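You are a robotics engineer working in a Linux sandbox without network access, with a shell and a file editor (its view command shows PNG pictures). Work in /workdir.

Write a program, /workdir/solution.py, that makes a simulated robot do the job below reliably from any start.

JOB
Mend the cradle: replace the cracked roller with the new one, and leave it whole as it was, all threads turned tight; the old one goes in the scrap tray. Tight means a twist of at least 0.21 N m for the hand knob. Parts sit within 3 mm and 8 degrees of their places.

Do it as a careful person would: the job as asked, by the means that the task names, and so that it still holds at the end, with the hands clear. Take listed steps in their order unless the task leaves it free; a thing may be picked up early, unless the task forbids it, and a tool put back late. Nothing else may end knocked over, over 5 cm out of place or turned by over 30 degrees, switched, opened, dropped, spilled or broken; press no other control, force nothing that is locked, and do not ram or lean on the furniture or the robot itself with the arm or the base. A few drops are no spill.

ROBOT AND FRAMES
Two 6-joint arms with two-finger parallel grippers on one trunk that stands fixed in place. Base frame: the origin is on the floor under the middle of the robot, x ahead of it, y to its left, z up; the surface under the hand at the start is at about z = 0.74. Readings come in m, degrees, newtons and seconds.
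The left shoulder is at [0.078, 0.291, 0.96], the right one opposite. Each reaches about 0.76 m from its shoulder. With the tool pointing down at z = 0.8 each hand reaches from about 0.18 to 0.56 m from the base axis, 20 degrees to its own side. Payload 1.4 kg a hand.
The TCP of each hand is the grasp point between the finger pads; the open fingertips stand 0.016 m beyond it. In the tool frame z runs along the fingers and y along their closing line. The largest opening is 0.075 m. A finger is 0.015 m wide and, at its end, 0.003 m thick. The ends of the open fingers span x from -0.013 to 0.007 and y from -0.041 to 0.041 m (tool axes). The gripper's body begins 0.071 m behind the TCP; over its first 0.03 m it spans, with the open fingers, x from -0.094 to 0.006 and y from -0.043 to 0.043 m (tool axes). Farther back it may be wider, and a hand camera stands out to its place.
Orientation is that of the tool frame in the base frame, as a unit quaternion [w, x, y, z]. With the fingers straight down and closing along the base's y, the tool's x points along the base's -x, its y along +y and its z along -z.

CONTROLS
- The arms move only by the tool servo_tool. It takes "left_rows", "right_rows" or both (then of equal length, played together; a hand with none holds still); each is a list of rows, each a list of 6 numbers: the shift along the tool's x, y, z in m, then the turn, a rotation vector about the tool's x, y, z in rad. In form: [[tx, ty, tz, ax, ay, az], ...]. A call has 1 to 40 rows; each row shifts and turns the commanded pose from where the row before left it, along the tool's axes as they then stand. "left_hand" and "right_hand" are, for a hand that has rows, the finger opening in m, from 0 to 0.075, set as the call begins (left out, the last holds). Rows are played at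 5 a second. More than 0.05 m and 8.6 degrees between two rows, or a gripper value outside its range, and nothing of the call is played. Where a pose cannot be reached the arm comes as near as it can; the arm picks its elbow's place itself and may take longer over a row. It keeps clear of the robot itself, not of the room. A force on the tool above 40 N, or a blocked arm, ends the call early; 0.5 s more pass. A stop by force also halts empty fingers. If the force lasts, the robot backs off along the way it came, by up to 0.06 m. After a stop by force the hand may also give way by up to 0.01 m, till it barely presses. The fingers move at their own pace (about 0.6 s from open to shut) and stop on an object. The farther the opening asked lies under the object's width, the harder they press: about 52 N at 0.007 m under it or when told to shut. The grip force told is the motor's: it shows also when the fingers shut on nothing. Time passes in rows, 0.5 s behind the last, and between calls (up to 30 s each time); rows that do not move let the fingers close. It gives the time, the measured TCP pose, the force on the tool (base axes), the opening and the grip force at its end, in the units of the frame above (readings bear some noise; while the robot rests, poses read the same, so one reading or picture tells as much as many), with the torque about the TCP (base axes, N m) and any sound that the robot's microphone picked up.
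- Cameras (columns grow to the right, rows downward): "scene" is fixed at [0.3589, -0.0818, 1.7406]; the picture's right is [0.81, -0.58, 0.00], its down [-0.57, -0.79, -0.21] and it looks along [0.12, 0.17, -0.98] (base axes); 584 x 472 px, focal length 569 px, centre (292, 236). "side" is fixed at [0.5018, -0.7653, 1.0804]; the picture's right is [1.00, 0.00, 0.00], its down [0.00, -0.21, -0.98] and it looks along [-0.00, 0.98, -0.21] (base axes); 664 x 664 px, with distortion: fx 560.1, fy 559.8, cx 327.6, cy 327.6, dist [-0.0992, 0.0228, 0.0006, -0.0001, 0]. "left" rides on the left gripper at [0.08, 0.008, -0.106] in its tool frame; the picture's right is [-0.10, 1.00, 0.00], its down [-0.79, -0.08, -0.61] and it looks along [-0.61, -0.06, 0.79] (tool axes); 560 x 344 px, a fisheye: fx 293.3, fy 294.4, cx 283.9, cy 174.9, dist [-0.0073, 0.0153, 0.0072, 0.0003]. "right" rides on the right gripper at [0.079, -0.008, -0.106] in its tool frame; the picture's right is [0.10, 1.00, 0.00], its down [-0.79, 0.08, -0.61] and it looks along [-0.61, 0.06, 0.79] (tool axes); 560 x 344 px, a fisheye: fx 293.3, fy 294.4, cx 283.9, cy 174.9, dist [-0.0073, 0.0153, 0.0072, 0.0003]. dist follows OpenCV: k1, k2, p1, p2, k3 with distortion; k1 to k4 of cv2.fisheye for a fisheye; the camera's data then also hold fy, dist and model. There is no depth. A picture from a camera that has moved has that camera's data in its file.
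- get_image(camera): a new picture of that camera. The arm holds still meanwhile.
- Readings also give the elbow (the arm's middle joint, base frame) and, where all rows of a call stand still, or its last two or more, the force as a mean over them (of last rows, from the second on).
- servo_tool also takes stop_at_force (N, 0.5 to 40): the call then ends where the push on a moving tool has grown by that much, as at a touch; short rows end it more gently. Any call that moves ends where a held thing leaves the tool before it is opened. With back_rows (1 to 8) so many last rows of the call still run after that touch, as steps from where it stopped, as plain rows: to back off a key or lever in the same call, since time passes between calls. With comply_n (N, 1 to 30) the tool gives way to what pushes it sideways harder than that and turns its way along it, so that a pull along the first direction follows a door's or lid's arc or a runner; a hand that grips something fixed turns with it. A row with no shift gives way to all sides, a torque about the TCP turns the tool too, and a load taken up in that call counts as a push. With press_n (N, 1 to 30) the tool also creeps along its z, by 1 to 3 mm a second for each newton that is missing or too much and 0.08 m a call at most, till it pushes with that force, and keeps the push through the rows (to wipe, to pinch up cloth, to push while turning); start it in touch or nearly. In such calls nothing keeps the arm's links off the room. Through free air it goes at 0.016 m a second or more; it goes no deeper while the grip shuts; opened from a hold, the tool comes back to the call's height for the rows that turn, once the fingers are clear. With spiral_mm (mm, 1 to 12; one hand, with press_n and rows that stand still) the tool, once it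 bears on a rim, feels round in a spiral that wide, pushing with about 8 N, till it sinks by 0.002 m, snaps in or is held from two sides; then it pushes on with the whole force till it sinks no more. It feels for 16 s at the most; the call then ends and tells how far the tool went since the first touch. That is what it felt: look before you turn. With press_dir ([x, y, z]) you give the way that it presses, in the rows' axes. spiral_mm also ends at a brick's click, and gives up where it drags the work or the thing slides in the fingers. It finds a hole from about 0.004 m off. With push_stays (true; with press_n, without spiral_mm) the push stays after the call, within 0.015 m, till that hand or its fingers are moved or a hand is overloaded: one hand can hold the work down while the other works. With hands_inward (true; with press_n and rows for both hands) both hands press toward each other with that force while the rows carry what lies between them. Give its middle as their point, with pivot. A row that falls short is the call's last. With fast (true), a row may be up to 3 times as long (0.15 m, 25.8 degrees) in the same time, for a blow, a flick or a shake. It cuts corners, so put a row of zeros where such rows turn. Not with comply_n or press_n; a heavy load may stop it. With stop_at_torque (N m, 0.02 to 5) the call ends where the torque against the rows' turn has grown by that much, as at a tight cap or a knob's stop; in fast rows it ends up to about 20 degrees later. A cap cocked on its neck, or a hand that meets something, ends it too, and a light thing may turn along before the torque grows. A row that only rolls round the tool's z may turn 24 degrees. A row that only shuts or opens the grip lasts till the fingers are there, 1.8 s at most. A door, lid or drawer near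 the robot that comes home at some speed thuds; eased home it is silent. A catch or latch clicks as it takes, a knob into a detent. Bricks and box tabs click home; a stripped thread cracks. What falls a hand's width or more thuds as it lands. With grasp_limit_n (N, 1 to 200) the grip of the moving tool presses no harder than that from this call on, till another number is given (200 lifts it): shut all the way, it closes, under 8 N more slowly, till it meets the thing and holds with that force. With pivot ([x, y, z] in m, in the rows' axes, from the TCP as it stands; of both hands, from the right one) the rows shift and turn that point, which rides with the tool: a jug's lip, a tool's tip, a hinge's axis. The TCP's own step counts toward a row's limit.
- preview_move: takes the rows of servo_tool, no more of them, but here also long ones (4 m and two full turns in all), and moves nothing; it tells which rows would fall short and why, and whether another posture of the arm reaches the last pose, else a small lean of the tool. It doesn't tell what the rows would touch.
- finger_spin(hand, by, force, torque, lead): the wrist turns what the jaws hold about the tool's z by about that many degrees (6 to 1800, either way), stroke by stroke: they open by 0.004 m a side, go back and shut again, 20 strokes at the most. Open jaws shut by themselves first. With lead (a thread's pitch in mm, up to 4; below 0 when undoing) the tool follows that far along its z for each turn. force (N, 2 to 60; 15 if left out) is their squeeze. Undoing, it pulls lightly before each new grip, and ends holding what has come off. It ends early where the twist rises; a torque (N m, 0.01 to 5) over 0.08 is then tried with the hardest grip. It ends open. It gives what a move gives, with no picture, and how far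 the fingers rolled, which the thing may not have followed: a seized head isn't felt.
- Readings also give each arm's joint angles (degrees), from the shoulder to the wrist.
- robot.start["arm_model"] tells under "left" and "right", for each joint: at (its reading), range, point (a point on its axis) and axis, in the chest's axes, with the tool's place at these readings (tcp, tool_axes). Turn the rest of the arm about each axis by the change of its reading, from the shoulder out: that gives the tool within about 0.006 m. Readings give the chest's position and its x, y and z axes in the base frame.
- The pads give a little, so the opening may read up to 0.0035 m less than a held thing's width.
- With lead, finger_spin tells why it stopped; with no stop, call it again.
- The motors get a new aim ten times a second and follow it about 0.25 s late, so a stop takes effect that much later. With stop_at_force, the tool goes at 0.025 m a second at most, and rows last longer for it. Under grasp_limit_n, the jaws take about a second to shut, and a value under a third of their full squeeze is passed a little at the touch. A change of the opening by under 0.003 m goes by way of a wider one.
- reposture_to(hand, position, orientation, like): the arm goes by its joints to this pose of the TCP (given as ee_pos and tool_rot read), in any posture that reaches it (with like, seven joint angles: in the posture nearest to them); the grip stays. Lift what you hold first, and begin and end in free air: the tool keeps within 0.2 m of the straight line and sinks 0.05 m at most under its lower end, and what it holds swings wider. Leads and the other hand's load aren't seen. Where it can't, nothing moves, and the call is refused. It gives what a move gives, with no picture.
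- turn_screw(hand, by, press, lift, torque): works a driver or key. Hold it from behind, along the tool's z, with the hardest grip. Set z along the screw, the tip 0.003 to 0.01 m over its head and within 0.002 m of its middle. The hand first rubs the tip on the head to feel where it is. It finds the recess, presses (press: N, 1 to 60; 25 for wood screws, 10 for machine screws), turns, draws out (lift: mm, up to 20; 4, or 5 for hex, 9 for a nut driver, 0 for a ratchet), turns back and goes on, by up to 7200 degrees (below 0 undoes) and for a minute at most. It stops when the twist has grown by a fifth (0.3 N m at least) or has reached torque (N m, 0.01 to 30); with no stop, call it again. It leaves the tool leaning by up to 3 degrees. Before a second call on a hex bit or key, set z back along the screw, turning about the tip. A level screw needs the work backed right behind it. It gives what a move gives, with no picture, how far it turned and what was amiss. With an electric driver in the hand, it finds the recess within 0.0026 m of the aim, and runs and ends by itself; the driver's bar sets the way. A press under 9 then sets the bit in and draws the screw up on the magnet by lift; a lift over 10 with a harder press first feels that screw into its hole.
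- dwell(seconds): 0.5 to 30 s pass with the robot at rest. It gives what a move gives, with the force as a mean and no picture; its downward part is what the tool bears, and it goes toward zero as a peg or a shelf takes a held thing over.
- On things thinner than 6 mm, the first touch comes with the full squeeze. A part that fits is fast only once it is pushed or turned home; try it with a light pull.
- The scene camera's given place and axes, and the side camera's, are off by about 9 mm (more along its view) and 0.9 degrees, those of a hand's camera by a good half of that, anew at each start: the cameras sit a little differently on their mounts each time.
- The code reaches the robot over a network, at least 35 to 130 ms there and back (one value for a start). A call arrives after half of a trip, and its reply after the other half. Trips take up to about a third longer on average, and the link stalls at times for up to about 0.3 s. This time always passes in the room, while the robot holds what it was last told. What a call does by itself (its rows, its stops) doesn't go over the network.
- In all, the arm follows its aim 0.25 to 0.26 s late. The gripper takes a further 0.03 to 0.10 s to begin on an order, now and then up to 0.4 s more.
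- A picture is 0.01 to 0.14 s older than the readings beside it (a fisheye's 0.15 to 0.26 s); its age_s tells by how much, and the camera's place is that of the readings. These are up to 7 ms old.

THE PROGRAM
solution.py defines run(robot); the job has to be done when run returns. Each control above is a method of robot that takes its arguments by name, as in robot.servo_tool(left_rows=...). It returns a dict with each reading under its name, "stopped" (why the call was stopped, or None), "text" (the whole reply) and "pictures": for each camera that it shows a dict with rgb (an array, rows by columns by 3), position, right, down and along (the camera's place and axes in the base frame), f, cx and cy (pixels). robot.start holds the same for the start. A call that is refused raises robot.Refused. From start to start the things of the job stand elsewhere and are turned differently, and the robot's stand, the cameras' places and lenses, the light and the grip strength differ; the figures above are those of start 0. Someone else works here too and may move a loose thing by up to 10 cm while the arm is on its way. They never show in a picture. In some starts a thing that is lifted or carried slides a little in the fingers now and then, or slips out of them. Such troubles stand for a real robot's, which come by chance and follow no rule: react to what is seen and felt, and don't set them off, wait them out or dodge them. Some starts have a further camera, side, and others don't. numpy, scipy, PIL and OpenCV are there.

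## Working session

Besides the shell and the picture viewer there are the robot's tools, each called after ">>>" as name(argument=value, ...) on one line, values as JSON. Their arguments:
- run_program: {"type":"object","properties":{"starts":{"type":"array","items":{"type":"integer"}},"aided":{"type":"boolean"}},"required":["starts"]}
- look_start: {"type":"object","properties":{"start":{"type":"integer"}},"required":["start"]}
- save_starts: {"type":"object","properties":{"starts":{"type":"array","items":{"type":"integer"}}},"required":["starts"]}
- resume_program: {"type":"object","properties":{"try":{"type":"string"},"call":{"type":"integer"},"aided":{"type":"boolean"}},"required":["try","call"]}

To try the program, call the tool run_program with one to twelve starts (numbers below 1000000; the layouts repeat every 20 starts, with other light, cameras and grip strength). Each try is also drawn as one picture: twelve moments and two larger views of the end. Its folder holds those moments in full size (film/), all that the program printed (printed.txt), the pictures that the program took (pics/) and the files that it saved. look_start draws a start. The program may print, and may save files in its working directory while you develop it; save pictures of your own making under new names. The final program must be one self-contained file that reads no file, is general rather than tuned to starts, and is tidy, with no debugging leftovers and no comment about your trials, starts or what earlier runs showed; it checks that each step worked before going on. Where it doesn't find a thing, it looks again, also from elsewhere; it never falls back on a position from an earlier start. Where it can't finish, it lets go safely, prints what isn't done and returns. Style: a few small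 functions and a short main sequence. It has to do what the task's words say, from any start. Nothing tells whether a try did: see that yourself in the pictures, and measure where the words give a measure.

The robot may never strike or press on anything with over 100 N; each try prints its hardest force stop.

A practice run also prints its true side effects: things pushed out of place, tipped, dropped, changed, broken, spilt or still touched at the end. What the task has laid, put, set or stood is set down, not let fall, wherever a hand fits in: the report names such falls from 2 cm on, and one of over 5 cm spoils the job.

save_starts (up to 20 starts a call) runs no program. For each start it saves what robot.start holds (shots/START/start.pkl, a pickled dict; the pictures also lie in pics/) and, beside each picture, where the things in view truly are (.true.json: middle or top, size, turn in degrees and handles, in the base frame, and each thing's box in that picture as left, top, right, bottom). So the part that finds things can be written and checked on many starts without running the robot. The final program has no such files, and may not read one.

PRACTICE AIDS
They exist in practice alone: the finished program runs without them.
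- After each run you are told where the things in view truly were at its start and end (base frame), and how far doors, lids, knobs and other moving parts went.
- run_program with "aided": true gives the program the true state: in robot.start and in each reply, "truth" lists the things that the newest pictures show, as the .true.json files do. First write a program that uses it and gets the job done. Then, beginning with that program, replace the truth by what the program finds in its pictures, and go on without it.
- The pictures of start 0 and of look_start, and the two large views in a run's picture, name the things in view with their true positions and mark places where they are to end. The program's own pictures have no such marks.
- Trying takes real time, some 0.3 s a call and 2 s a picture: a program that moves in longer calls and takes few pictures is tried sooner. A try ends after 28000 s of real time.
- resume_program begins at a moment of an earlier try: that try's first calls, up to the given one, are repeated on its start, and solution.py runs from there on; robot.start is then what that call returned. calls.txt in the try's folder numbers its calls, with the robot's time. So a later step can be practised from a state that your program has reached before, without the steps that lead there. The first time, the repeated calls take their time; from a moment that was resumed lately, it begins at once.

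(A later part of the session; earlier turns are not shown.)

```bash
cd /workdir/dev && cat shapes.py fitting.py things.py
```

```text
# ------------------------------------------------------------------ shapes
# A shape has a bounding box, tells which points it holds, and gives its outline as seen from an eye:
# points on it, with the outward direction square to the line of sight.

def rectangle(x, y):
    return np.array([[x, -y], [x, y], [-x, y], [-x, -y]])


def circle(radius, count=24):
    angle = np.arange(count) * 2 * np.pi / count
    return np.c_[np.cos(angle), np.sin(angle)] * np.reshape(radius, (-1, 1))


def along_edges(corners, spacing):
    """Evenly spread points on a polyline, and its direction at each."""
    points, tangents = [], []
    for a, b in zip(corners[:-1], corners[1:]):
        count = int(np.ceil(np.linalg.norm(b - a) / spacing))
        points.append(a + np.outer((np.arange(count) + 0.5) / count, b - a))
        tangents.append(np.tile(unit(b - a), (count, 1)))
    return np.vstack(points), np.vstack(tangents)


def outward(points, tangents, away, eye):
    normal = unit(np.cross(tangents, points - eye))
    return normal * np.sign((normal * away).sum(1, keepdims=True))


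class Prism:
    """An upright prism. Its rim runs anticlockwise, that of a hole in it clockwise."""

    def __init__(self, rims, low, high, spacing=0.003, top_only=False):
        flat = np.vstack(rims)
        self.box = np.array([[*flat.min(0), low], [*flat.max(0), high]])
        self.mask = np.zeros(np.ptp(flat, axis=0).__mul__(2000).astype(int)[::-1] + 2, np.uint8)
        cv2.fillPoly(self.mask, [np.round((rim - flat.min(0)) * 2000).astype(np.int32) for rim in rims], 1)
        edges = [along_edges(np.pad(np.vstack([rim, rim[:1]]), ((0, 0), (0, 1))), spacing) for rim in rims]
        self.points, self.tangents = (np.vstack(x) for x in zip(*edges))
        self.top_only = top_only

    def holds(self, points):
        i = np.round((points[..., :2] - self.box[0, :2]) * 2000).astype(int)
        return self.mask[i[..., 1].clip(0, self.mask.shape[0] - 1), i[..., 0].clip(0, self.mask.shape[1] - 1)] > 0

    def outline(self, eye):
        side = np.cross(self.tangents, UP)
        facing = ((eye - self.points) * side).sum(1) > 0
        found = []
        for z, cap in ((self.box[1, 2], 1), (self.box[0, 2], -1)):
            on_rim = facing != (cap * (eye[2] - z) > 0)
            if self.top_only:
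                on_rim = np.full(len(side), cap > 0)
            points = self.points[on_rim] + z * UP
            away = side[on_rim] + (0 if self.top_only else cap * UP)
            found.append((points, outward(points, self.tangents[on_rim], away, eye)))
        return tuple(np.vstack(x) for x in zip(*found))


class Spool:
    """A roller's waisted body, about the y axis."""
    half, end, waist = 0.0578, 0.0235, 0.0137
    box = np.array([[-end, -half, -end], [end, half, end]])

    def radius(self, y):
        u = (y / self.half) ** 2
        return self.waist + (self.end - self.waist) * u + u * (1 - u) * (0.0076 + 0.0026 * u)

    def slope(self, y):
        return (self.radius(y + 1e-5) - self.radius(y - 1e-5)) / 2e-5

    def holds(self, points):
        return np.hypot(points[..., 0], points[..., 2]) < self.radius(points[..., 1])

    def outline(self, eye):
        y = np.tile(np.linspace(-0.96, 0.96, 30) * self.half, 2)
        graze = (self.radius(y) + self.slope(y) * (eye[1] - y)) / np.hypot(eye[0], eye[2])
        angle = np.arctan2(eye[2], eye[0]) + np.repeat([1, -1], 30) * np.arccos(graze.clip(-1, 1))
        flank = np.c_[self.radius(y) * np.cos(angle), y, self.radius(y) * np.sin(angle)]
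        found = [(flank[abs(graze) < 1], unit(np.c_[np.cos(angle), -self.slope(y), np.sin(angle)])[abs(graze) < 1])]
        spokes = np.insert(circle(1, 40), 1, 0, axis=1)
        for cap in (-1, 1):
            rim = spokes * self.end + [0, cap * self.half, 0]
            side = spokes - [0, self.slope(cap * self.half), 0]
            on_rim = (((eye - rim) * side).sum(1) > 0) != (cap * eye[1] > self.half)
            normals = outward(rim, np.cross(spokes, [0, 1, 0]), side + [0, 2 * cap, 0], eye)
            found.append((rim[on_rim], normals[on_rim]))
        return tuple(np.vstack(x) for x in zip(*found))


class Finger:
    """The finger on the tool's +y (side 1) or -y side (-1); its pad lies in the plane y = 0."""
    EDGE = np.array([[-38.2, 0, -30], [-22.7, 0, -5], [-6.2, 0, 16], [5.5, 0, 16], [5.5, 2.75, 16],
                     [8.2, 5.96, -14.3], [9.3, 15.3, -40]]) / 1000

    def __init__(self, side):
        self.side = side
        self.box = np.sort([[-0.09, -0.002 * side, -0.07], [0.011, 0.034 * side, 0.018]], axis=0)

    def holds(self, points):
        x, y, z = np.moveaxis(points, -1, 0)
        return (x > 0.72 * z - 0.022) & (y * self.side < np.interp(z, [-0.06, -0.014, 0.016], [0.028, 0.008, 0.005]))

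    def outline(self, eye):
        points, tangents = along_edges(self.EDGE * [1, self.side, 1], 0.0025)
        return points, unit(np.cross(tangents, points - eye)) * self.side


def hides(shape, points, eye):
    """Which of the points the shape hides from the eye."""
    ray = eye - points
    ray = np.where(abs(ray) < 1e-9, 1e-9, ray)
    walls = (shape.box[:, None] - points) / ray
    enter, leave = walls.min(0).max(1).clip(0, None), walls.max(0).min(1).clip(None, 1)
    hidden = enter < leave
    steps = enter[hidden, None] + np.outer((leave - enter)[hidden], np.linspace(0.02, 0.98, 24))
    hidden[hidden] = shape.holds(points[hidden, None] + steps[..., None] * ray[hidden, None]).any(1)
    return hidden


# ------------------------------------------------------------------ pictures and outline fitting

@dataclass
class Part:
    """A shape at its place in a model. paint names the channel in which it stands out (None: it only hides
    others); play is how far it may lie from that place (m, m, m, degrees, degrees, degrees). A part that is
    not solid hides nothing."""
    shape: object
    at: np.ndarray
    paint: str = None
    play: tuple = (0, 0, 0, 0, 0, 0)
    solid: bool = True


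def placed(T, parts, **changes):
    return [replace(part, at=T @ part.at, **changes) for part in parts]


class View:
    """A picture: its lens, the camera's pose, white-balanced channels and the parts that stand in the way."""

    def __init__(self, picture):
        self.pose, self.hiding = shift(*picture["position"]), []
        self.pose[:3, :3] = Rotation.from_matrix(np.c_[picture["right"], picture["down"], picture["along"]]).as_matrix()
        self.focal = np.array([picture["f"], picture.get("fy", picture["f"])])
        self.centre = np.array([picture["cx"], picture["cy"]])
        self.fisheye = np.r_[picture["dist"][::-1], 1] if picture.get("model") == "fisheye" else None
        self.rgb = cv2.GaussianBlur(picture["rgb"].astype(np.float32), (0, 0), 0.8)
        value = self.rgb.max(2)
        pale = (value >= np.percentile(value, 55)) & (np.ptp(self.rgb, axis=2) < 0.25 * value)
        self.rgb /= np.median(self.rgb[pale], axis=0) if pale.sum() > 1000 else np.percentile(value, 80)
        r, g, b = np.moveaxis(self.rgb, -1, 0)
        self.channels = {"dark": -self.rgb.max(2), "light": self.rgb.min(2), "any": self.rgb.mean(2),
                         "green": 2 * g - r - b, "brown": 2 * np.minimum(r - g, g - b), "red": 2 * r - g - b}

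    def mask(self, paint):
        """Which pixels have this paint; "any" stands for those on an edge."""
        r, g, b = np.moveaxis(self.rgb / (self.rgb.max(2, keepdims=True) + 0.05), -1, 0)
        if paint == "any":
            slopes = np.gradient(np.log(cv2.GaussianBlur(self.rgb, (0, 0), 0.8) + 0.1), axis=(0, 1))
            return np.hypot(*slopes).max(2) > 0.016
        reddish = g - b < 0.35 * (r - g)
        return {"green": g - np.maximum(r, b) > 0.15, "red": (r - g > 0.18) & reddish,
                "brown": (r - b > 0.17) & (r - g > 0.09) & ~reddish, "dark": self.rgb.max(2) < 0.5}[paint]

    def pixels(self, points):
        """Pixel of each point of the camera's frame."""
        off = np.linalg.norm(points[..., :2], axis=-1, keepdims=True) + 1e-12
        angle = np.arctan2(off, points[..., 2:]).clip(0, 1.45)
        spread = np.tan(angle) if self.fisheye is None else angle * np.polyval(self.fisheye, angle ** 2)
        return points[..., :2] / off * spread * self.focal + self.centre

    def sample(self, image, points):
        """The image's values at a 2D array of points of the camera's frame; NaN outside the picture."""
        uv = self.pixels(points).astype(np.float32)
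        return cv2.remap(image, uv, None, cv2.INTER_LINEAR, borderValue=(np.nan,) * 4)

    def edges(self, paint, points, normals, reach):
        """How many pixels outward of each outline point an edge lies, and how much it counts (0 to 1)."""
        steps = np.arange(-reach - 1.5, reach + 1.6, 0.5)
        pixel = np.linalg.norm(points, axis=1) / self.focal[0]
        profile = self.sample(self.channels[paint], points[:, None] + normals[:, None] * np.outer(pixel, steps)[..., None])
        drop = np.nan_to_num(profile[:, :-2] - profile[:, 2:])
        drop = 3 * abs(drop) if paint == "any" else drop
        best = np.argmax((drop * np.exp(-0.5 * (steps[1:-1] / reach) ** 2))[:, 1:-1], axis=1) + 1
        a, b, c = (drop[np.arange(len(points)), best + i] for i in (-1, 0, 1))
        fine = np.clip(0.5 * (a - c) / np.minimum(a - 2 * b + c, -1e-6), -1, 1)
        return steps[best + 1] + 0.5 * fine, np.clip((b - 0.015) / 0.06, 0, 1)


def visible_outline(view, part, others):
    """The outline points of a part (camera frame) that are in the picture and hidden by nothing."""
    points, normals = part.shape.outline(inverse(part.at)[:3, 3])
    points, normals = apply(part.at, points), normals @ part.at[:3, :3].T
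    uv = view.pixels(points)
    seen = (uv > 4).all(1) & (uv < np.array(view.rgb.shape[1::-1]) - 5).all(1)
    points, normals = points[seen], normals[seen]
    seen = np.ones(len(points), bool)
    for other in others:
        back = inverse(other.at)
        for side in () if not other.solid else (1,) if other is part else (1, -1):
            probe = points + side * 0.0012 * normals - 0.003 * unit(points)
            seen &= ~hides(other.shape, apply(back, probe), back[:3, 3])
    return points[seen], normals[seen]


def coarse_turn(view, parts, hiding, span):
    """The turn of the camera, up to span pixels, that best lays the parts' outlines on their colours."""
    grid = np.mgrid[-span:span + 1:3, -span:span + 1:3].reshape(2, -1).T
    score = -0.002 * np.linalg.norm(grid, axis=1)
    for part in parts:
        if part.paint not in (None, "any"):
            points, normals = visible_outline(view, part, parts + hiding)
            across = normals * np.linalg.norm(points, axis=1, keepdims=True) * 3 / view.focal[0]
            if len(points):
                inner, outer = (cv2.remap(view.channels[part.paint], (view.pixels(points + s * across) + grid[:, None])
                                          .astype(np.float32), None, cv2.INTER_LINEAR, borderValue=np.nan) for s in (-1, 1))
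                score += np.nan_to_num(inner - outer).clip(-0.25, 0.25).sum(1)
    du, dv = grid[np.argmax(score)] / view.focal
    return pose(turn=(-dv, du, 0))


def twist_rows(T, points, normals):
    """How the outline moves outward for a small shift and turn along the axes of T."""
    return np.c_[normals @ T[:3, :3], np.cross(points - T[:3, 3], normals) @ T[:3, :3]]


def as_radians(play):
    return np.r_[play[:3], np.radians(play[3:])]


@dataclass
class Fit:
    pose: np.ndarray    # of the model
    parts: list         # with their places in the model as found
    match: list         # for each part, the share of its visible outline that lies on an edge
    seen: list          # for each part, the number of visible outline points

    def share(self):
        return np.dot(self.match, self.seen) / max(sum(self.seen), 40)


def fit(view, expected, parts, doubt, span=0, reaches=(10, 7, 5, 3, 2, 2)):
    """Lay a model's outline on the picture's edges, about as far as doubt from its expected pose."""
    start, hiding = inverse(view.pose) @ expected, placed(inverse(view.pose), view.hiding)
    scale = np.concatenate([as_radians(doubt)] + [as_radians(part.play) for part in parts])
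    x = np.zeros(len(scale))
    if span:
        moved = inverse(start) @ coarse_turn(view, placed(start, parts), hiding, span) @ start
        x[:6] = np.r_[moved[:3, 3], rotvec(moved)] / np.where(scale[:6] > 0, scale[:6], np.inf)

    def posed():
        twists = (x * scale).reshape(-1, 2, 3)
        return start @ pose(*twists[0]), [replace(p, at=p.at @ pose(*t)) for p, t in zip(parts, twists[1:])]

    for reach in reaches:
        T, now = posed()
        in_camera = placed(T, now)
        rows, gaps, weights, match, seen = [np.zeros((0, len(x)))], [[]], [[]], [0.0] * len(parts), [0] * len(parts)
        for i, part in enumerate(in_camera):
            points, normals = visible_outline(view, part, in_camera + hiding) if part.paint else ((), ())
            if len(points):
                gap, weight = view.edges(part.paint, points, normals, reach)
                row = np.zeros((len(points), len(x)))
                row[:, :6] = twist_rows(T, points, normals)
                row[:, 6 * i + 6:6 * i + 12] = twist_rows(part.at, points, normals)
                rows.append(row * scale * view.focal[0] / np.linalg.norm(points, axis=1, keepdims=True))
                gaps.append(gap)
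                weights.append(weight)
                match[i], seen[i] = np.mean((abs(gap) < 1.3) & (weight > 0.15)), len(points)
        rows, gaps, weights = np.vstack(rows), np.concatenate(gaps), np.concatenate(weights)
        step = np.zeros(len(x))
        for width in (reach, reach / 2, reach / 3, reach / 4):
            w = weights / (1 + ((gaps - rows @ step) / width) ** 2) ** 2 / (0.5 * reach) ** 2
            step = np.linalg.solve(rows.T * w @ rows + np.eye(len(x)), rows.T * w @ gaps - x)
        x += step
    T, now = posed()
    return Fit(view.pose @ T, now, match, seen)


# ------------------------------------------------------------------ the things

TABLE = 0.74
AXLE, RIM, DECK, STUD = 0.0425, 0.052, 0.058, 0.071    # heights in the cradle: rollers, body, frame, studs
SLOTS, STUDS, TABS = (-0.056, 0.0, 0.056), (-0.102, 0.102), (-0.074, 0.074)
PITCH = 0.00125
SPOOL, FINGERS = Spool(), (Finger(1), Finger(-1))
PALM = Prism([rectangle(0.06, 0.06) - [0.052, 0]], -0.2, -0.06)
LOBES = Prism([circle(0.0145 + 0.0013 * np.cos(np.arange(36) * np.pi / 3), 36)], 0.0055, 0.016, spacing=0.0015)
HUB = Prism([circle(0.0075, 12)], 0, 0.0055)
PLATE = Prism([rectangle(0.114, 0.08), rectangle(0.0858, 0.0613)[::-1]], 0, 0.006, top_only=True)
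WINDOW = Prism([rectangle(0.0858, 0.0613)[::-1]], 0, 0.006, top_only=True)
TAB = Prism([rectangle(0.018, 0.012)], -0.004, 0.004)
WALLS = Prism([rectangle(0.112, 0.0798), rectangle(0.092, 0.0605)[::-1]], 0, RIM, top_only=True)
PIN = Prism([circle(0.004, 8)], RIM, STUD)
TRAY = Prism([rectangle(0.055, 0.095)], 0.012, 0.035)
CARD = Prism([rectangle(0.24, 0.15) + [0, 0.15]], -0.15, 0)
TRUNK = Prism([rectangle(0.165, 0.425)], 0.82, 0.9)


@dataclass(eq=False)
class Thing:
    """A thing, and its pose `at` in the frame of its holder: the cradle, an arm or (None) the room."""
    name: str
    parts: list
    height: float               # of its origin, when it lies on the table
    doubt: tuple                # how far from its expected pose a hand's camera may find it
    grasps: np.ndarray = None   # tool poses in its frame, and how awkward each is
    awkward: object = 0.0
    opening: float = OPEN       # of the fingers round it, and on it
    width: tuple = None
    turns: np.ndarray = None    # the turns that leave it the same
    feet: tuple = None          # the points that go into the cradle, and their heights over their seats
    heights: tuple = None       # when it is clear of the cradle, just short of going in, and in
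    at: np.ndarray = None
    holder: object = None

    @property
    def pose(self):
        return self.at if self.holder is None else self.holder.pose @ self.at

    def pass_to(self, holder):
        self.at, self.holder = self.pose if holder is None else inverse(holder.pose) @ self.pose, holder


def fingers(width, paint=None):
    return [Part(finger, shift(y=finger.side * width / 2), paint, solid=not paint) for finger in FINGERS]


def pinch(height, towards, tilt):
    """The tool pose whose pads meet at this height over the origin."""
    return shift(z=height) @ pointing(towards, tilt) @ shift(0.001, 0, -0.008)


def knob_grasps(headings, tilts):
    return np.array([pinch(0.0135, towards, tilt) for tilt in tilts for towards in headings])


def rolled(degrees):
    return pose(turn=(0, np.radians(degrees), 0))


def roller(name, paint):
    ways = np.array(list(product((0, -0.018, 0.018, -0.034, 0.034), (0, -15, 15, -30, 30, -42, 42, -54, 54),
                                 (-90, 90), (0, 15, 25, 35, 45))))
    grasps = [shift(y=y) @ rolled(roll) @ pinch(0.003 if abs(roll) > 30 else -0.002, towards, tilt)
              for y, roll, towards, tilt in ways]
    turns = [yawed(end) @ rolled(roll) for end in (0, 180) for roll in range(-90, 91, 6)]
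    return Thing(name, [Part(SPOOL, np.eye(4), paint, (0.0003, 0.001, 0, 0, 0, 0.2))], SPOOL.end,
                 (0.012, 0.012, 0.006, 6, 0, 6), np.array(grasps), (ways[:, 0] / 0.02) ** 2 + (ways[:, 1] / 40) ** 2,
                 0.043, (0.022, 0.04), np.array(turns), ((0, -0.07, 0), (0, 0.07, 0)), (0.04, 0.019, 0.008))


def keeper_frame():
    grasps = [shift(y=y) @ pinch(0.0225, towards, tilt) for y in TABS for towards in (0, 180) for tilt in range(0, 41, 8)]
    parts = [Part(PLATE, np.eye(4), "any")] + [Part(TAB, pose((0, y, 0.018), (np.pi / 2, 0, 0)), "any") for y in TABS]
    return Thing("keeper frame", parts, 0, (0.006, 0.006, 0.002, 0.5, 0.5, 3), np.array(grasps), 0, 0.022,
                 (0.004, 0.011), np.eye(4)[None], [(x, 0, 0) for x in STUDS], (0.029, 0.025, 0.009))


def hand_knob():
    parts = [Part(LOBES, np.eye(4), "dark", (0, 0, 0, 0, 0, 20)), Part(HUB, np.eye(4), "dark")]
    return Thing("hand knob", parts, 0, (0.01, 0.01, 0.001, 0, 0, 0), knob_grasps(range(0, 360, 15), range(0, 46, 5)),
                 0, 0.05, (0.024, 0.034), np.array([yawed(angle) for angle in range(0, 360, 10)]),
                 ((0.01, 0, 0), (-0.01, 0, 0)), (0.021, 0.018, 0.0105))


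def hand_hull(width):
    """Points on the edges of the hand, its camera and the wrist, in the tool's frame."""
    lines = [[(0.01, 0, -0.11), (0.098, 0, -0.118), (0.098, 0, -0.095), (0.07, 0, -0.095)]]
    for side in (1, -1):
        inner, outer = side * width / 2, side * max(width / 2 + 0.032, 0.055)
        lines += [[(-0.065, inner, -0.056), (-0.007, inner, 0.016), (0.006, inner + side * 0.003, 0.016),
                   (0.008, inner + side * 0.006, -0.014), (0.01, inner + side * 0.032, -0.056), (0.01, outer, -0.1),
                   (0.035, side * 0.035, -0.12), (0.035, side * 0.035, -0.25)],
                  [(0.01, outer, -0.056), (-0.094, outer, -0.056), (-0.094, 0, -0.056), (-0.094, outer, -0.1),
                   (-0.06, side * 0.04, -0.25)],
                  [(0.098, side * 0.02, -0.095), (0.07, side * 0.02, -0.095)]]
    return np.vstack([p for line in lines for p in (line, along_edges(np.array(line), 0.025)[0])])


def corners(parts):
    """Points along the underside of these parts."""
    rims = [(part, np.array(list(product(*part.shape.box.T)))[[0, 2, 6, 4, 0]]) for part in parts]
    return np.vstack([apply(part.at, points) for part, rim in rims for points in (rim, along_edges(rim, 0.03)[0])])
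```

```bash
cd /workdir/dev && cat top.py eye.py bench.py plans.py
```

```text
# ------------------------------------------------------------------ the table from above

CELL, CORNER = 0.004, np.array([0.0, -1.0])
GRID = np.dstack([*(np.mgrid[:260, :450] * CELL + CORNER[:, None, None]), np.zeros((260, 450))])


def cells(points):
    index = np.round((points[..., :2] - CORNER) / CELL).astype(int).clip(0, np.array(GRID.shape[:2]) - 1)
    return index[..., 0], index[..., 1]


def from_above(view, image, z):
    """An image of the view laid on the grid at the height z; NaN outside the picture and where it is hidden."""
    laid = view.sample(image.astype(np.float32), apply(inverse(view.pose), GRID + z * UP))
    for part in view.hiding:
        seen, back = ~np.isnan(laid), inverse(part.at)
        hidden = hides(part.shape, apply(back, GRID[seen] + z * UP), (back @ view.pose)[:3, 3])
        laid[seen] = np.where(hidden, np.nan, laid[seen])
    return laid


def grown(mask, radius):
    return ndimage.distance_transform_edt(~mask) * CELL <= radius if mask.any() else mask


def around(T, radius):
    return np.linalg.norm((GRID - T[:3, 3])[..., :2], axis=2) < radius


def under(parts, points=GRID):
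    """Which of the points lie under the boxes of upright parts."""
    local = [(apply(inverse(part.at), points)[..., :2], part.shape.box[:, :2]) for part in parts]
    return sum((((xy >= box[0]) & (xy <= box[1])).all(-1) for xy, box in local), np.zeros(points.shape[:-1], bool))


def template(parts, paint, patch):
    """The cells that parts fill with this paint, counted against those next to them. "any" is their edge."""
    inside = np.any([under([part], patch) & part.shape.holds(apply(inverse(part.at), patch) * [1, 1, 0])
                     for part in parts if part.paint == paint], axis=0)
    if paint == "any":
        inside = grown(inside, CELL) & grown(~inside, CELL)
    fringe = grown(inside, 0.012) & ~inside
    return inside / inside.sum() - fringe / fringe.sum()


def search(maps, parts, headings, allowed):
    """For each heading, the allowed place where parts best match the maps of their paints: (score, pose), best first."""
    reach = int(np.hypot(*corners(parts)[:, :2].T).max() / CELL) + 5
    patch, found = np.dstack([*np.mgrid[-reach:reach + 1, -reach:reach + 1] * CELL, np.zeros((2 * reach + 1,) * 2)]), []
    for angle in headings:
        score = allowed * np.mean([cv2.filter2D(image, -1, template(placed(yawed(angle), parts), paint, patch))
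                                   for paint, image in maps.items()], axis=0)
        index = np.unravel_index(np.argmax(score), score.shape)
        found.append((score[index], shift(*GRID[index] + TABLE * UP) @ yawed(angle)))
    return sorted(found, key=lambda match: -match[0])


def spot(view, parts, headings, allowed=True, unknown=True):
    """Search a picture for a model that stands on the table, by its colours if it has any."""
    marks = [part for part in parts if part.paint in ("green", "brown", "red")] or parts[:1]
    z = TABLE + marks[0].at[2, 3] + marks[0].shape.box[:, 2].mean()
    maps = {paint: np.nan_to_num(from_above(view, view.mask(paint), z), nan=0.3) * unknown
            for paint in {part.paint for part in marks}}
    return search(maps, marks, headings, allowed & unknown)


def bare_table(view, footprints):
    """The cells of the plain surface round things that stand on the table, and a little way past the picture's edge."""
    ring = grown(footprints, 0.06) & ~grown(footprints, 0.02)
    shade = view.sample(view.channels["light"], apply(inverse(view.pose), GRID + TABLE * UP))
    plain = (from_above(view, view.mask("any"), TABLE) < 0.5) & (shade > 0.55 * np.nanpercentile(shade[ring], 70))
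    past, nearest = ndimage.distance_transform_edt(grown(np.isnan(shade), 0.008), return_indices=True)
    labels = ndimage.label(~grown(~plain[tuple(nearest)] | (past * CELL > 0.07), 0.012))[0]
    touching = np.bincount(labels[ring], minlength=labels.max() + 1) > 30
    return grown(touching[labels] & (labels > 0), 0.012)


def find_leaflet(view, bare, known):
    """The leaning leaflet as an obstacle: it begins where the bare table ends in front of its green pictures."""
    green = np.where(known, np.nan, from_above(view, view.mask("green"), TABLE + 0.072))
    pictures = ndimage.binary_opening(green > 0.5)
    if not pictures.any():
        return []
    covered = np.where(np.isnan(from_above(view, view.mask("green"), TABLE)) | known, 0.5, ~bare)
    parts = [Part(Prism([rectangle(0.21, 0.04)], 0, 1), shift(y=0.04), "print")] + [
        Part(Prism([rectangle(0.035, 0.03)], 0, 1), shift(x, 0.036), "green") for x in (0, 0.135)]
    foot = search({"print": covered, "green": np.nan_to_num(green, nan=0.1)}, parts,
                  heading(GRID[pictures].mean(0)) + np.arange(-150, -29, 3), grown(pictures, 0.2))[0][1]
    return [Part(CARD, foot @ pose(turn=(np.radians(65), 0, 0)))]


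# ------------------------------------------------------------------ the cameras

def picture(robot, camera):
    return robot.get_image(camera=camera)["pictures"][camera]


def scene_view(robot):
    view = View(picture(robot, "scene"))
    view.hiding = [Part(TRUNK, np.eye(4))]
    return view


def hand_view(arm, shot, tool):
    """The view of a hand's camera, with the tool at this pose."""
    view = View(shot)
    view.pose, view.hiding = tool @ inverse(arm.mount), placed(tool, fingers(arm.width) + [Part(PALM, np.eye(4))])
    return view


def find_mount(arm, shots):
    """The tool's pose in its camera's frame, from the fingers: they alone stay dark in all the pictures."""
    view = View({**shots[-1], "rgb": np.max([shot["rgb"] for shot in shots], axis=0)})
    doubt = (0.005, 0.005, 0.005, 0.35, 0.35, 0.35)
    return inverse(view.pose) @ fit(view, arm.reading, fingers(arm.width, "dark"), doubt, span=18).pose


def fit_joints(arm, sightings):
    """Set the joints' offsets and the arm's base so that each posture gives the tool pose that was seen in it;
    returns the worst miss that is left."""
    postures, tools = (np.array(x) for x in zip(*sightings))
    scale = np.r_[[0.05] * 6, 0.02, 0.02, 0.005]

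    def misses(x):
        arm.true.rest, arm.true.base = arm.told.rest + (x * scale)[:6], shift(*(x * scale)[6:])
        return arm.true.linearise(tools, postures)[0] / np.repeat([0.0007, 0.004], 3)

    best = optimize.least_squares(lambda x: np.r_[misses(x).ravel(), x], np.zeros(9), loss="soft_l1", f_scale=2)
    return abs(misses(best.x)).max()


def sight(view, expected, parts, doubt, span=0):
    """The best fit of a model; a lone knob's lobes are tried in three positions."""
    phases = (0, 20, 40) if parts[0].shape is LOBES else (0,)
    return max((fit(view, expected, [replace(part, at=part.at @ yawed(phase)) for part in parts], doubt, span)
                for phase in phases), key=Fit.share)


def check_grip(arm, thing):
    if not thing.width[0] < arm.width < thing.width[1]:
        raise Trouble(f"the fingers are not on the {thing.name}")


def track(view, arm, load):
    """Correct the pose of a thing in the fingers, where it may have slid or swivelled."""
    check_grip(arm, load)
    parts, doubt = placed(load.at, load.parts), (0.003, 0.0007, 0.003, 2, 4, 1)
    found = sight(view, arm.pose, parts, doubt)
    if found.share() < 0.8:
        slides = [pose((x, 0, z), (0, np.radians(angle), 0)) for x, z, angle in product(
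            (0, -0.008, 0.008), (0, 0.006), (0, -8, 8, -16, 16, -26, 26))]
        found = max([found] + [sight(view, arm.pose @ slide, parts, doubt) for slide in slides],
                    key=lambda other: other.share() + 0.08 * (other is found))
    say("   hand", load.name, "%.2f" % found.share(), sum(found.seen), err(inverse(arm.pose) @ found.pose, np.eye(4)))  #D
    shot(view, found)  #D
    load.at = inverse(arm.pose) @ found.pose @ load.at

# ------------------------------------------------------------------ the bench: what lies where

class Bench:
    """The arms and the things. Poses are in the frame of the scene camera, to which the arms are calibrated."""

    def __init__(self, robot):
        self.robot = robot
        self.arms, self.hands = [Arm(robot, side) for side in ("left", "right")], []
        self.cradle = Thing("cradle", [Part(WALLS, np.eye(4), "any")] + [Part(PIN, shift(x)) for x in STUDS], 0,
                            (0.004, 0.004, 0.002, 0.5, 0.5, 1.5))
        self.tray = Thing("scrap tray", [Part(TRAY, np.eye(4), "red")], 0, (0.015, 0.015, 0.002, 0.5, 0.5, 6))
        self.old, self.new = roller("cracked roller", "brown"), roller("new roller", "green")
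        self.sound = [roller("roller", "green") for _ in SLOTS[1:]]
        self.frame, self.knobs = keeper_frame(), [hand_knob() for _ in STUDS]
        self.things = [self.cradle, self.tray, self.old, self.new, *self.sound, self.frame, *self.knobs]
        self.assemble(0)
        self.leaflet, self.bare, self.kept = [], np.zeros(GRID.shape[:2], bool), False

    def assemble(self, slot):
        """Set each part's seat in the cradle, with the cracked roller in this slot."""
        rollers = self.sound[:slot] + [self.old] + self.sound[slot:]
        self.seats = {self.frame: shift(z=RIM), **{knob: shift(x, 0, DECK) for knob, x in zip(self.knobs, STUDS)},
                      **{thing: shift(x, 0, AXLE) for thing, x in zip(rollers, SLOTS)}}
        for thing, seat in self.seats.items():
            thing.at, thing.holder = seat, self.cradle
        self.seats[self.new] = self.seats[self.old]

    def seat(self, thing):
        return self.cradle.pose @ self.seats[thing]

    def held(self, holder):
        return [thing for thing in self.things if thing.holder is holder]

    def model(self, thing):
        """A thing's parts with those of all that it holds. Of the shut cradle's own edges only the window's are clear."""
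        parts = thing.parts + [part for other in self.held(thing) for part in placed(other.at, other.parts)]
        if self.frame.holder is not thing:
            return parts
        return [replace(part, paint=None) if part.paint == "any" else part for part in parts] + [
            Part(WINDOW, self.frame.at, "light", (0.0005, 0.0005, 0, 0, 0, 0.3), solid=False)]

    def solids(self, but=()):
        """The parts of all that has been found and that no hand holds, where they are."""
        return [part for thing in self.held(None) if thing.at is not None for other in [thing, *self.held(thing)]
                if thing not in but and other not in but for part in placed(other.pose, other.parts)]

    def clearance(self, points):
        """How far each set of points is from the nearest obstacle."""
        gap = np.full(points.shape[:-2], np.inf)
        for part in self.solids() + self.leaflet + [Part(TRUNK, np.eye(4))]:
            local = apply(inverse(part.at), points)
            gap = np.minimum(gap, np.maximum(part.shape.box[0] - local, local - part.shape.box[1]).max(-1).min(-1))
        return gap

    def find(self, view, thing, radius, lost):
        """Search a picture for a lost thing on the table, within a radius of where it was last."""
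        allowed, headings = True, np.arange(0, 180, 6)
        if thing.at is not None:
            allowed, headings = around(thing.at, radius), heading(thing.at[:, 0]) + headings - 90
        elif thing is self.cradle:
            self.assemble(max(range(3), key=lambda slot: self.assemble(slot) or spot(view, self.model(thing), headings)[0][0]))
        model, unknown = placed(shift(z=thing.height), self.model(thing)), ~grown(under(self.solids(lost + [self.frame, self.tray])), 0.006)
        fits = [(score, fit(view, place, model, (0.006, 0.006, 0, 0, 0, 4), reaches=(6, 4, 3, 2, 2)))
                for score, place in spot(view, model, headings[:1] if thing in self.knobs else headings, allowed, unknown)[:4]]
        score, found = max(fits, key=lambda match: match[0] + match[1].share())
        say("   find", thing.name, radius, "%.2f %.2f" % (score, found.share()), sum(found.seen), versus(self, thing, found.pose @ shift(z=thing.height)))  #D
        if score > 0.15 and score + found.share() > 0.95:
            thing.at = found.pose @ shift(z=thing.height)
            lost.remove(thing)

    def survey(self):
        """Find all loose things: from above, with the arms out of the way, and what is hidden there from the hands."""
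        for arm in self.arms:
            park(self, arm)
        view, lost = scene_view(self.robot), self.held(None)
        view.hiding += self.leaflet
        for radius, thing in product((0.03, 0.4), self.held(None)):
            if thing in lost:
                self.find(view, thing, radius, lost)
        known, seeds = grown(under(self.solids(lost)), 0.025), under(self.solids(lost + self.things[2:]))
        if seeds.any():
            self.bare = bare_table(view, seeds) | self.bare & known
            self.leaflet = self.leaflet or find_leaflet(view, self.bare, known)
        while lost:
            seek(self, lost[0], lost)

    def look(self, arm, thing=None, span=15):
        """Correct, by the arm's camera, the pose of what its hand holds and that of a thing in view."""
        view = hand_view(arm, picture(self.robot, arm.side), arm.pose)
        hand = view.hiding
        for load in self.held(arm):
            view.hiding = hand + self.solids()
            track(view, arm, load)
            hand = hand + placed(load.pose, load.parts)
        if thing:
            thing = thing.holder or thing
            view.hiding = hand + self.solids(but=[thing])
            found = sight(view, thing.at if thing.height else upright(thing.at, thing.at[2, 3]), self.model(thing), thing.doubt, span)
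            say("   look", thing.name, "%.2f" % found.share(), sum(found.seen), err(found.pose, thing.at))  #D
            shot(view, found)  #D
            if found.share() < 0.45:
                raise Trouble(f"the {thing.name} is not where it was")
            thing.at = found.pose

# ------------------------------------------------------------------ planning

def strain(bench, arm, tools, opening):
    """How awkward each tool pose is; infinite where it is out of reach or the hand would hit something."""
    cost = np.full(tools.shape[:-2], np.inf)
    tilt = np.degrees(np.arccos(np.clip(-tools[..., 2, 2], -1, 1)))
    near = (tilt < 66) & (np.linalg.norm(tools[..., :3, 3] - 0.17 * tools[..., :3, 2] - arm.true.points[0], axis=-1) < 0.62)
    if near.any():
        q, ok = arm.true.solve(tools[near])
        near[near], q = ok, np.degrees(q[ok])
        hull = hand_hull(opening)
        points = apply(tools[near], hull)
        gap = np.minimum(bench.clearance(points[:, np.linalg.norm(hull, axis=1) > 0.045]),
                         points[..., 2].min(-1) - TABLE + 0.012)
        margin = np.minimum(q - np.degrees(arm.true.limits[0]), np.degrees(arm.true.limits[1]) - q).min(-1)
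        cost[near] = (tilt[near] / 30 + (np.maximum(0, 58 - q[:, 2]) / 16) ** 2 + (np.maximum(0, 12 - margin) / 6) ** 2
                      + (np.maximum(0, 0.02 - gap) / 0.01) ** 2 + np.where(gap < 0.003, np.inf, 0))
    return cost


def pick_costs(bench, thing, place, hands):
    """The strain of each of a thing's grasps at a place, for each of the hands."""
    return np.array([strain(bench, arm, place @ thing.grasps, thing.opening) + thing.awkward for arm in hands])


def put_costs(bench, thing, goals, hands):
    """The least strain with which each of a thing's grasps, in each of the hands, brings it to one of the goals."""
    upright_grasps = thing.grasps[:, None] if len(thing.turns) == 1 else thing.turns[None, ::3] @ thing.grasps[:, None]
    tools = goals[:, None, None] @ upright_grasps
    return np.array([strain(bench, arm, tools, thing.opening).min((0, 2)) for arm in hands])


def free_places(bench, thing):
    """Poses in which a thing would lie on the bare table with room around it, nearest to the cradle first."""
    blocked = ~bench.bare | bench.kept & (thing is not bench.frame) | grown(under(bench.solids(but=[thing])), 0.01)
    for part in bench.leaflet:
        blocked |= grown(under([replace(part, at=upright(part.at, 0))]), 0.01)
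    room = ndimage.distance_transform_edt(~blocked) * CELL
    centres = GRID[::5, ::5][room[::5, ::5] > thing.parts[0].shape.box[1, :2].min()] + (TABLE + thing.height) * UP
    centres = centres[np.argsort(np.linalg.norm(centres - bench.cradle.at[:3, 3], axis=1))[:500]]
    headings = {LOBES: [0], SPOOL: range(0, 180, 30), PLATE: range(0, 360, 15)}[thing.parts[0].shape]
    places = np.array([shift(*centre) for centre in centres]).reshape(-1, 1, 4, 4) @ [yawed(h) for h in headings]
    gaps = room[cells(apply(places, corners(thing.parts)))].min(-1)
    places, gaps = places[gaps > 0.004], gaps[gaps > 0.004]
    costs = (np.maximum(0, 0.035 - gaps) / 0.018) ** 2 + np.linalg.norm(places[:, :3, 3] - thing.pose[:3, 3], axis=1) / 0.2
    return places, costs


def best_of(costs, what):
    if not np.isfinite(costs).any():
        raise Trouble(f"no hand can {what}")
    say("   plan", what, "%.1f" % costs.min())  #D
    return np.unravel_index(np.argmin(costs), costs.shape)


def plan_aside(bench, thing):
    """The hand and grasp that best take a thing to a free place, and that place."""
    picks = pick_costs(bench, thing, thing.pose, bench.hands)
    ways = np.array([(hand, grasp) for hand, row in enumerate(picks) for grasp in np.argsort(row)[:4]])
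    places, costs = free_places(bench, thing)
    way, place = best_of(np.array([picks[hand, grasp] + costs + strain(
        bench, bench.hands[hand], places @ thing.grasps[grasp], thing.opening) for hand, grasp in ways]),
        f"put the {thing.name} aside")
    return bench.hands[ways[way, 0]], thing.grasps[ways[way, 1]], places[place]


@dataclass
class Strokes:
    """How a hand turns a knob: tilted so, between two headings."""
    arm: Arm
    tilt: float
    low: float
    high: float


def plan_strokes(bench, knob):
    axis, headings, tilts = shift(*bench.seat(knob)[:3, 3]), np.arange(-180, 181, 5), range(0, 46, 5)
    tools = axis @ knob_grasps(headings, tilts).reshape(len(tilts), -1, 4, 4)
    costs, spans = np.array([strain(bench, arm, tools, knob.opening) for arm in bench.hands]), {180: 0, 120: 1, 60: 3.5}
    worst = [ndimage.maximum_filter1d(costs, span // 5 + 1, mode="constant", cval=np.inf) + extra for span, extra in spans.items()]
    span, hand, tilt, middle = best_of(np.array(worst), "turn the hand knob")
    half = list(spans)[span] / 2
    say("   strokes", bench.hands[hand].side, tilts[tilt], headings[middle] - half, headings[middle] + half)  #D
    return Strokes(bench.hands[hand], tilts[tilt], headings[middle] - half, headings[middle] + half)
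```

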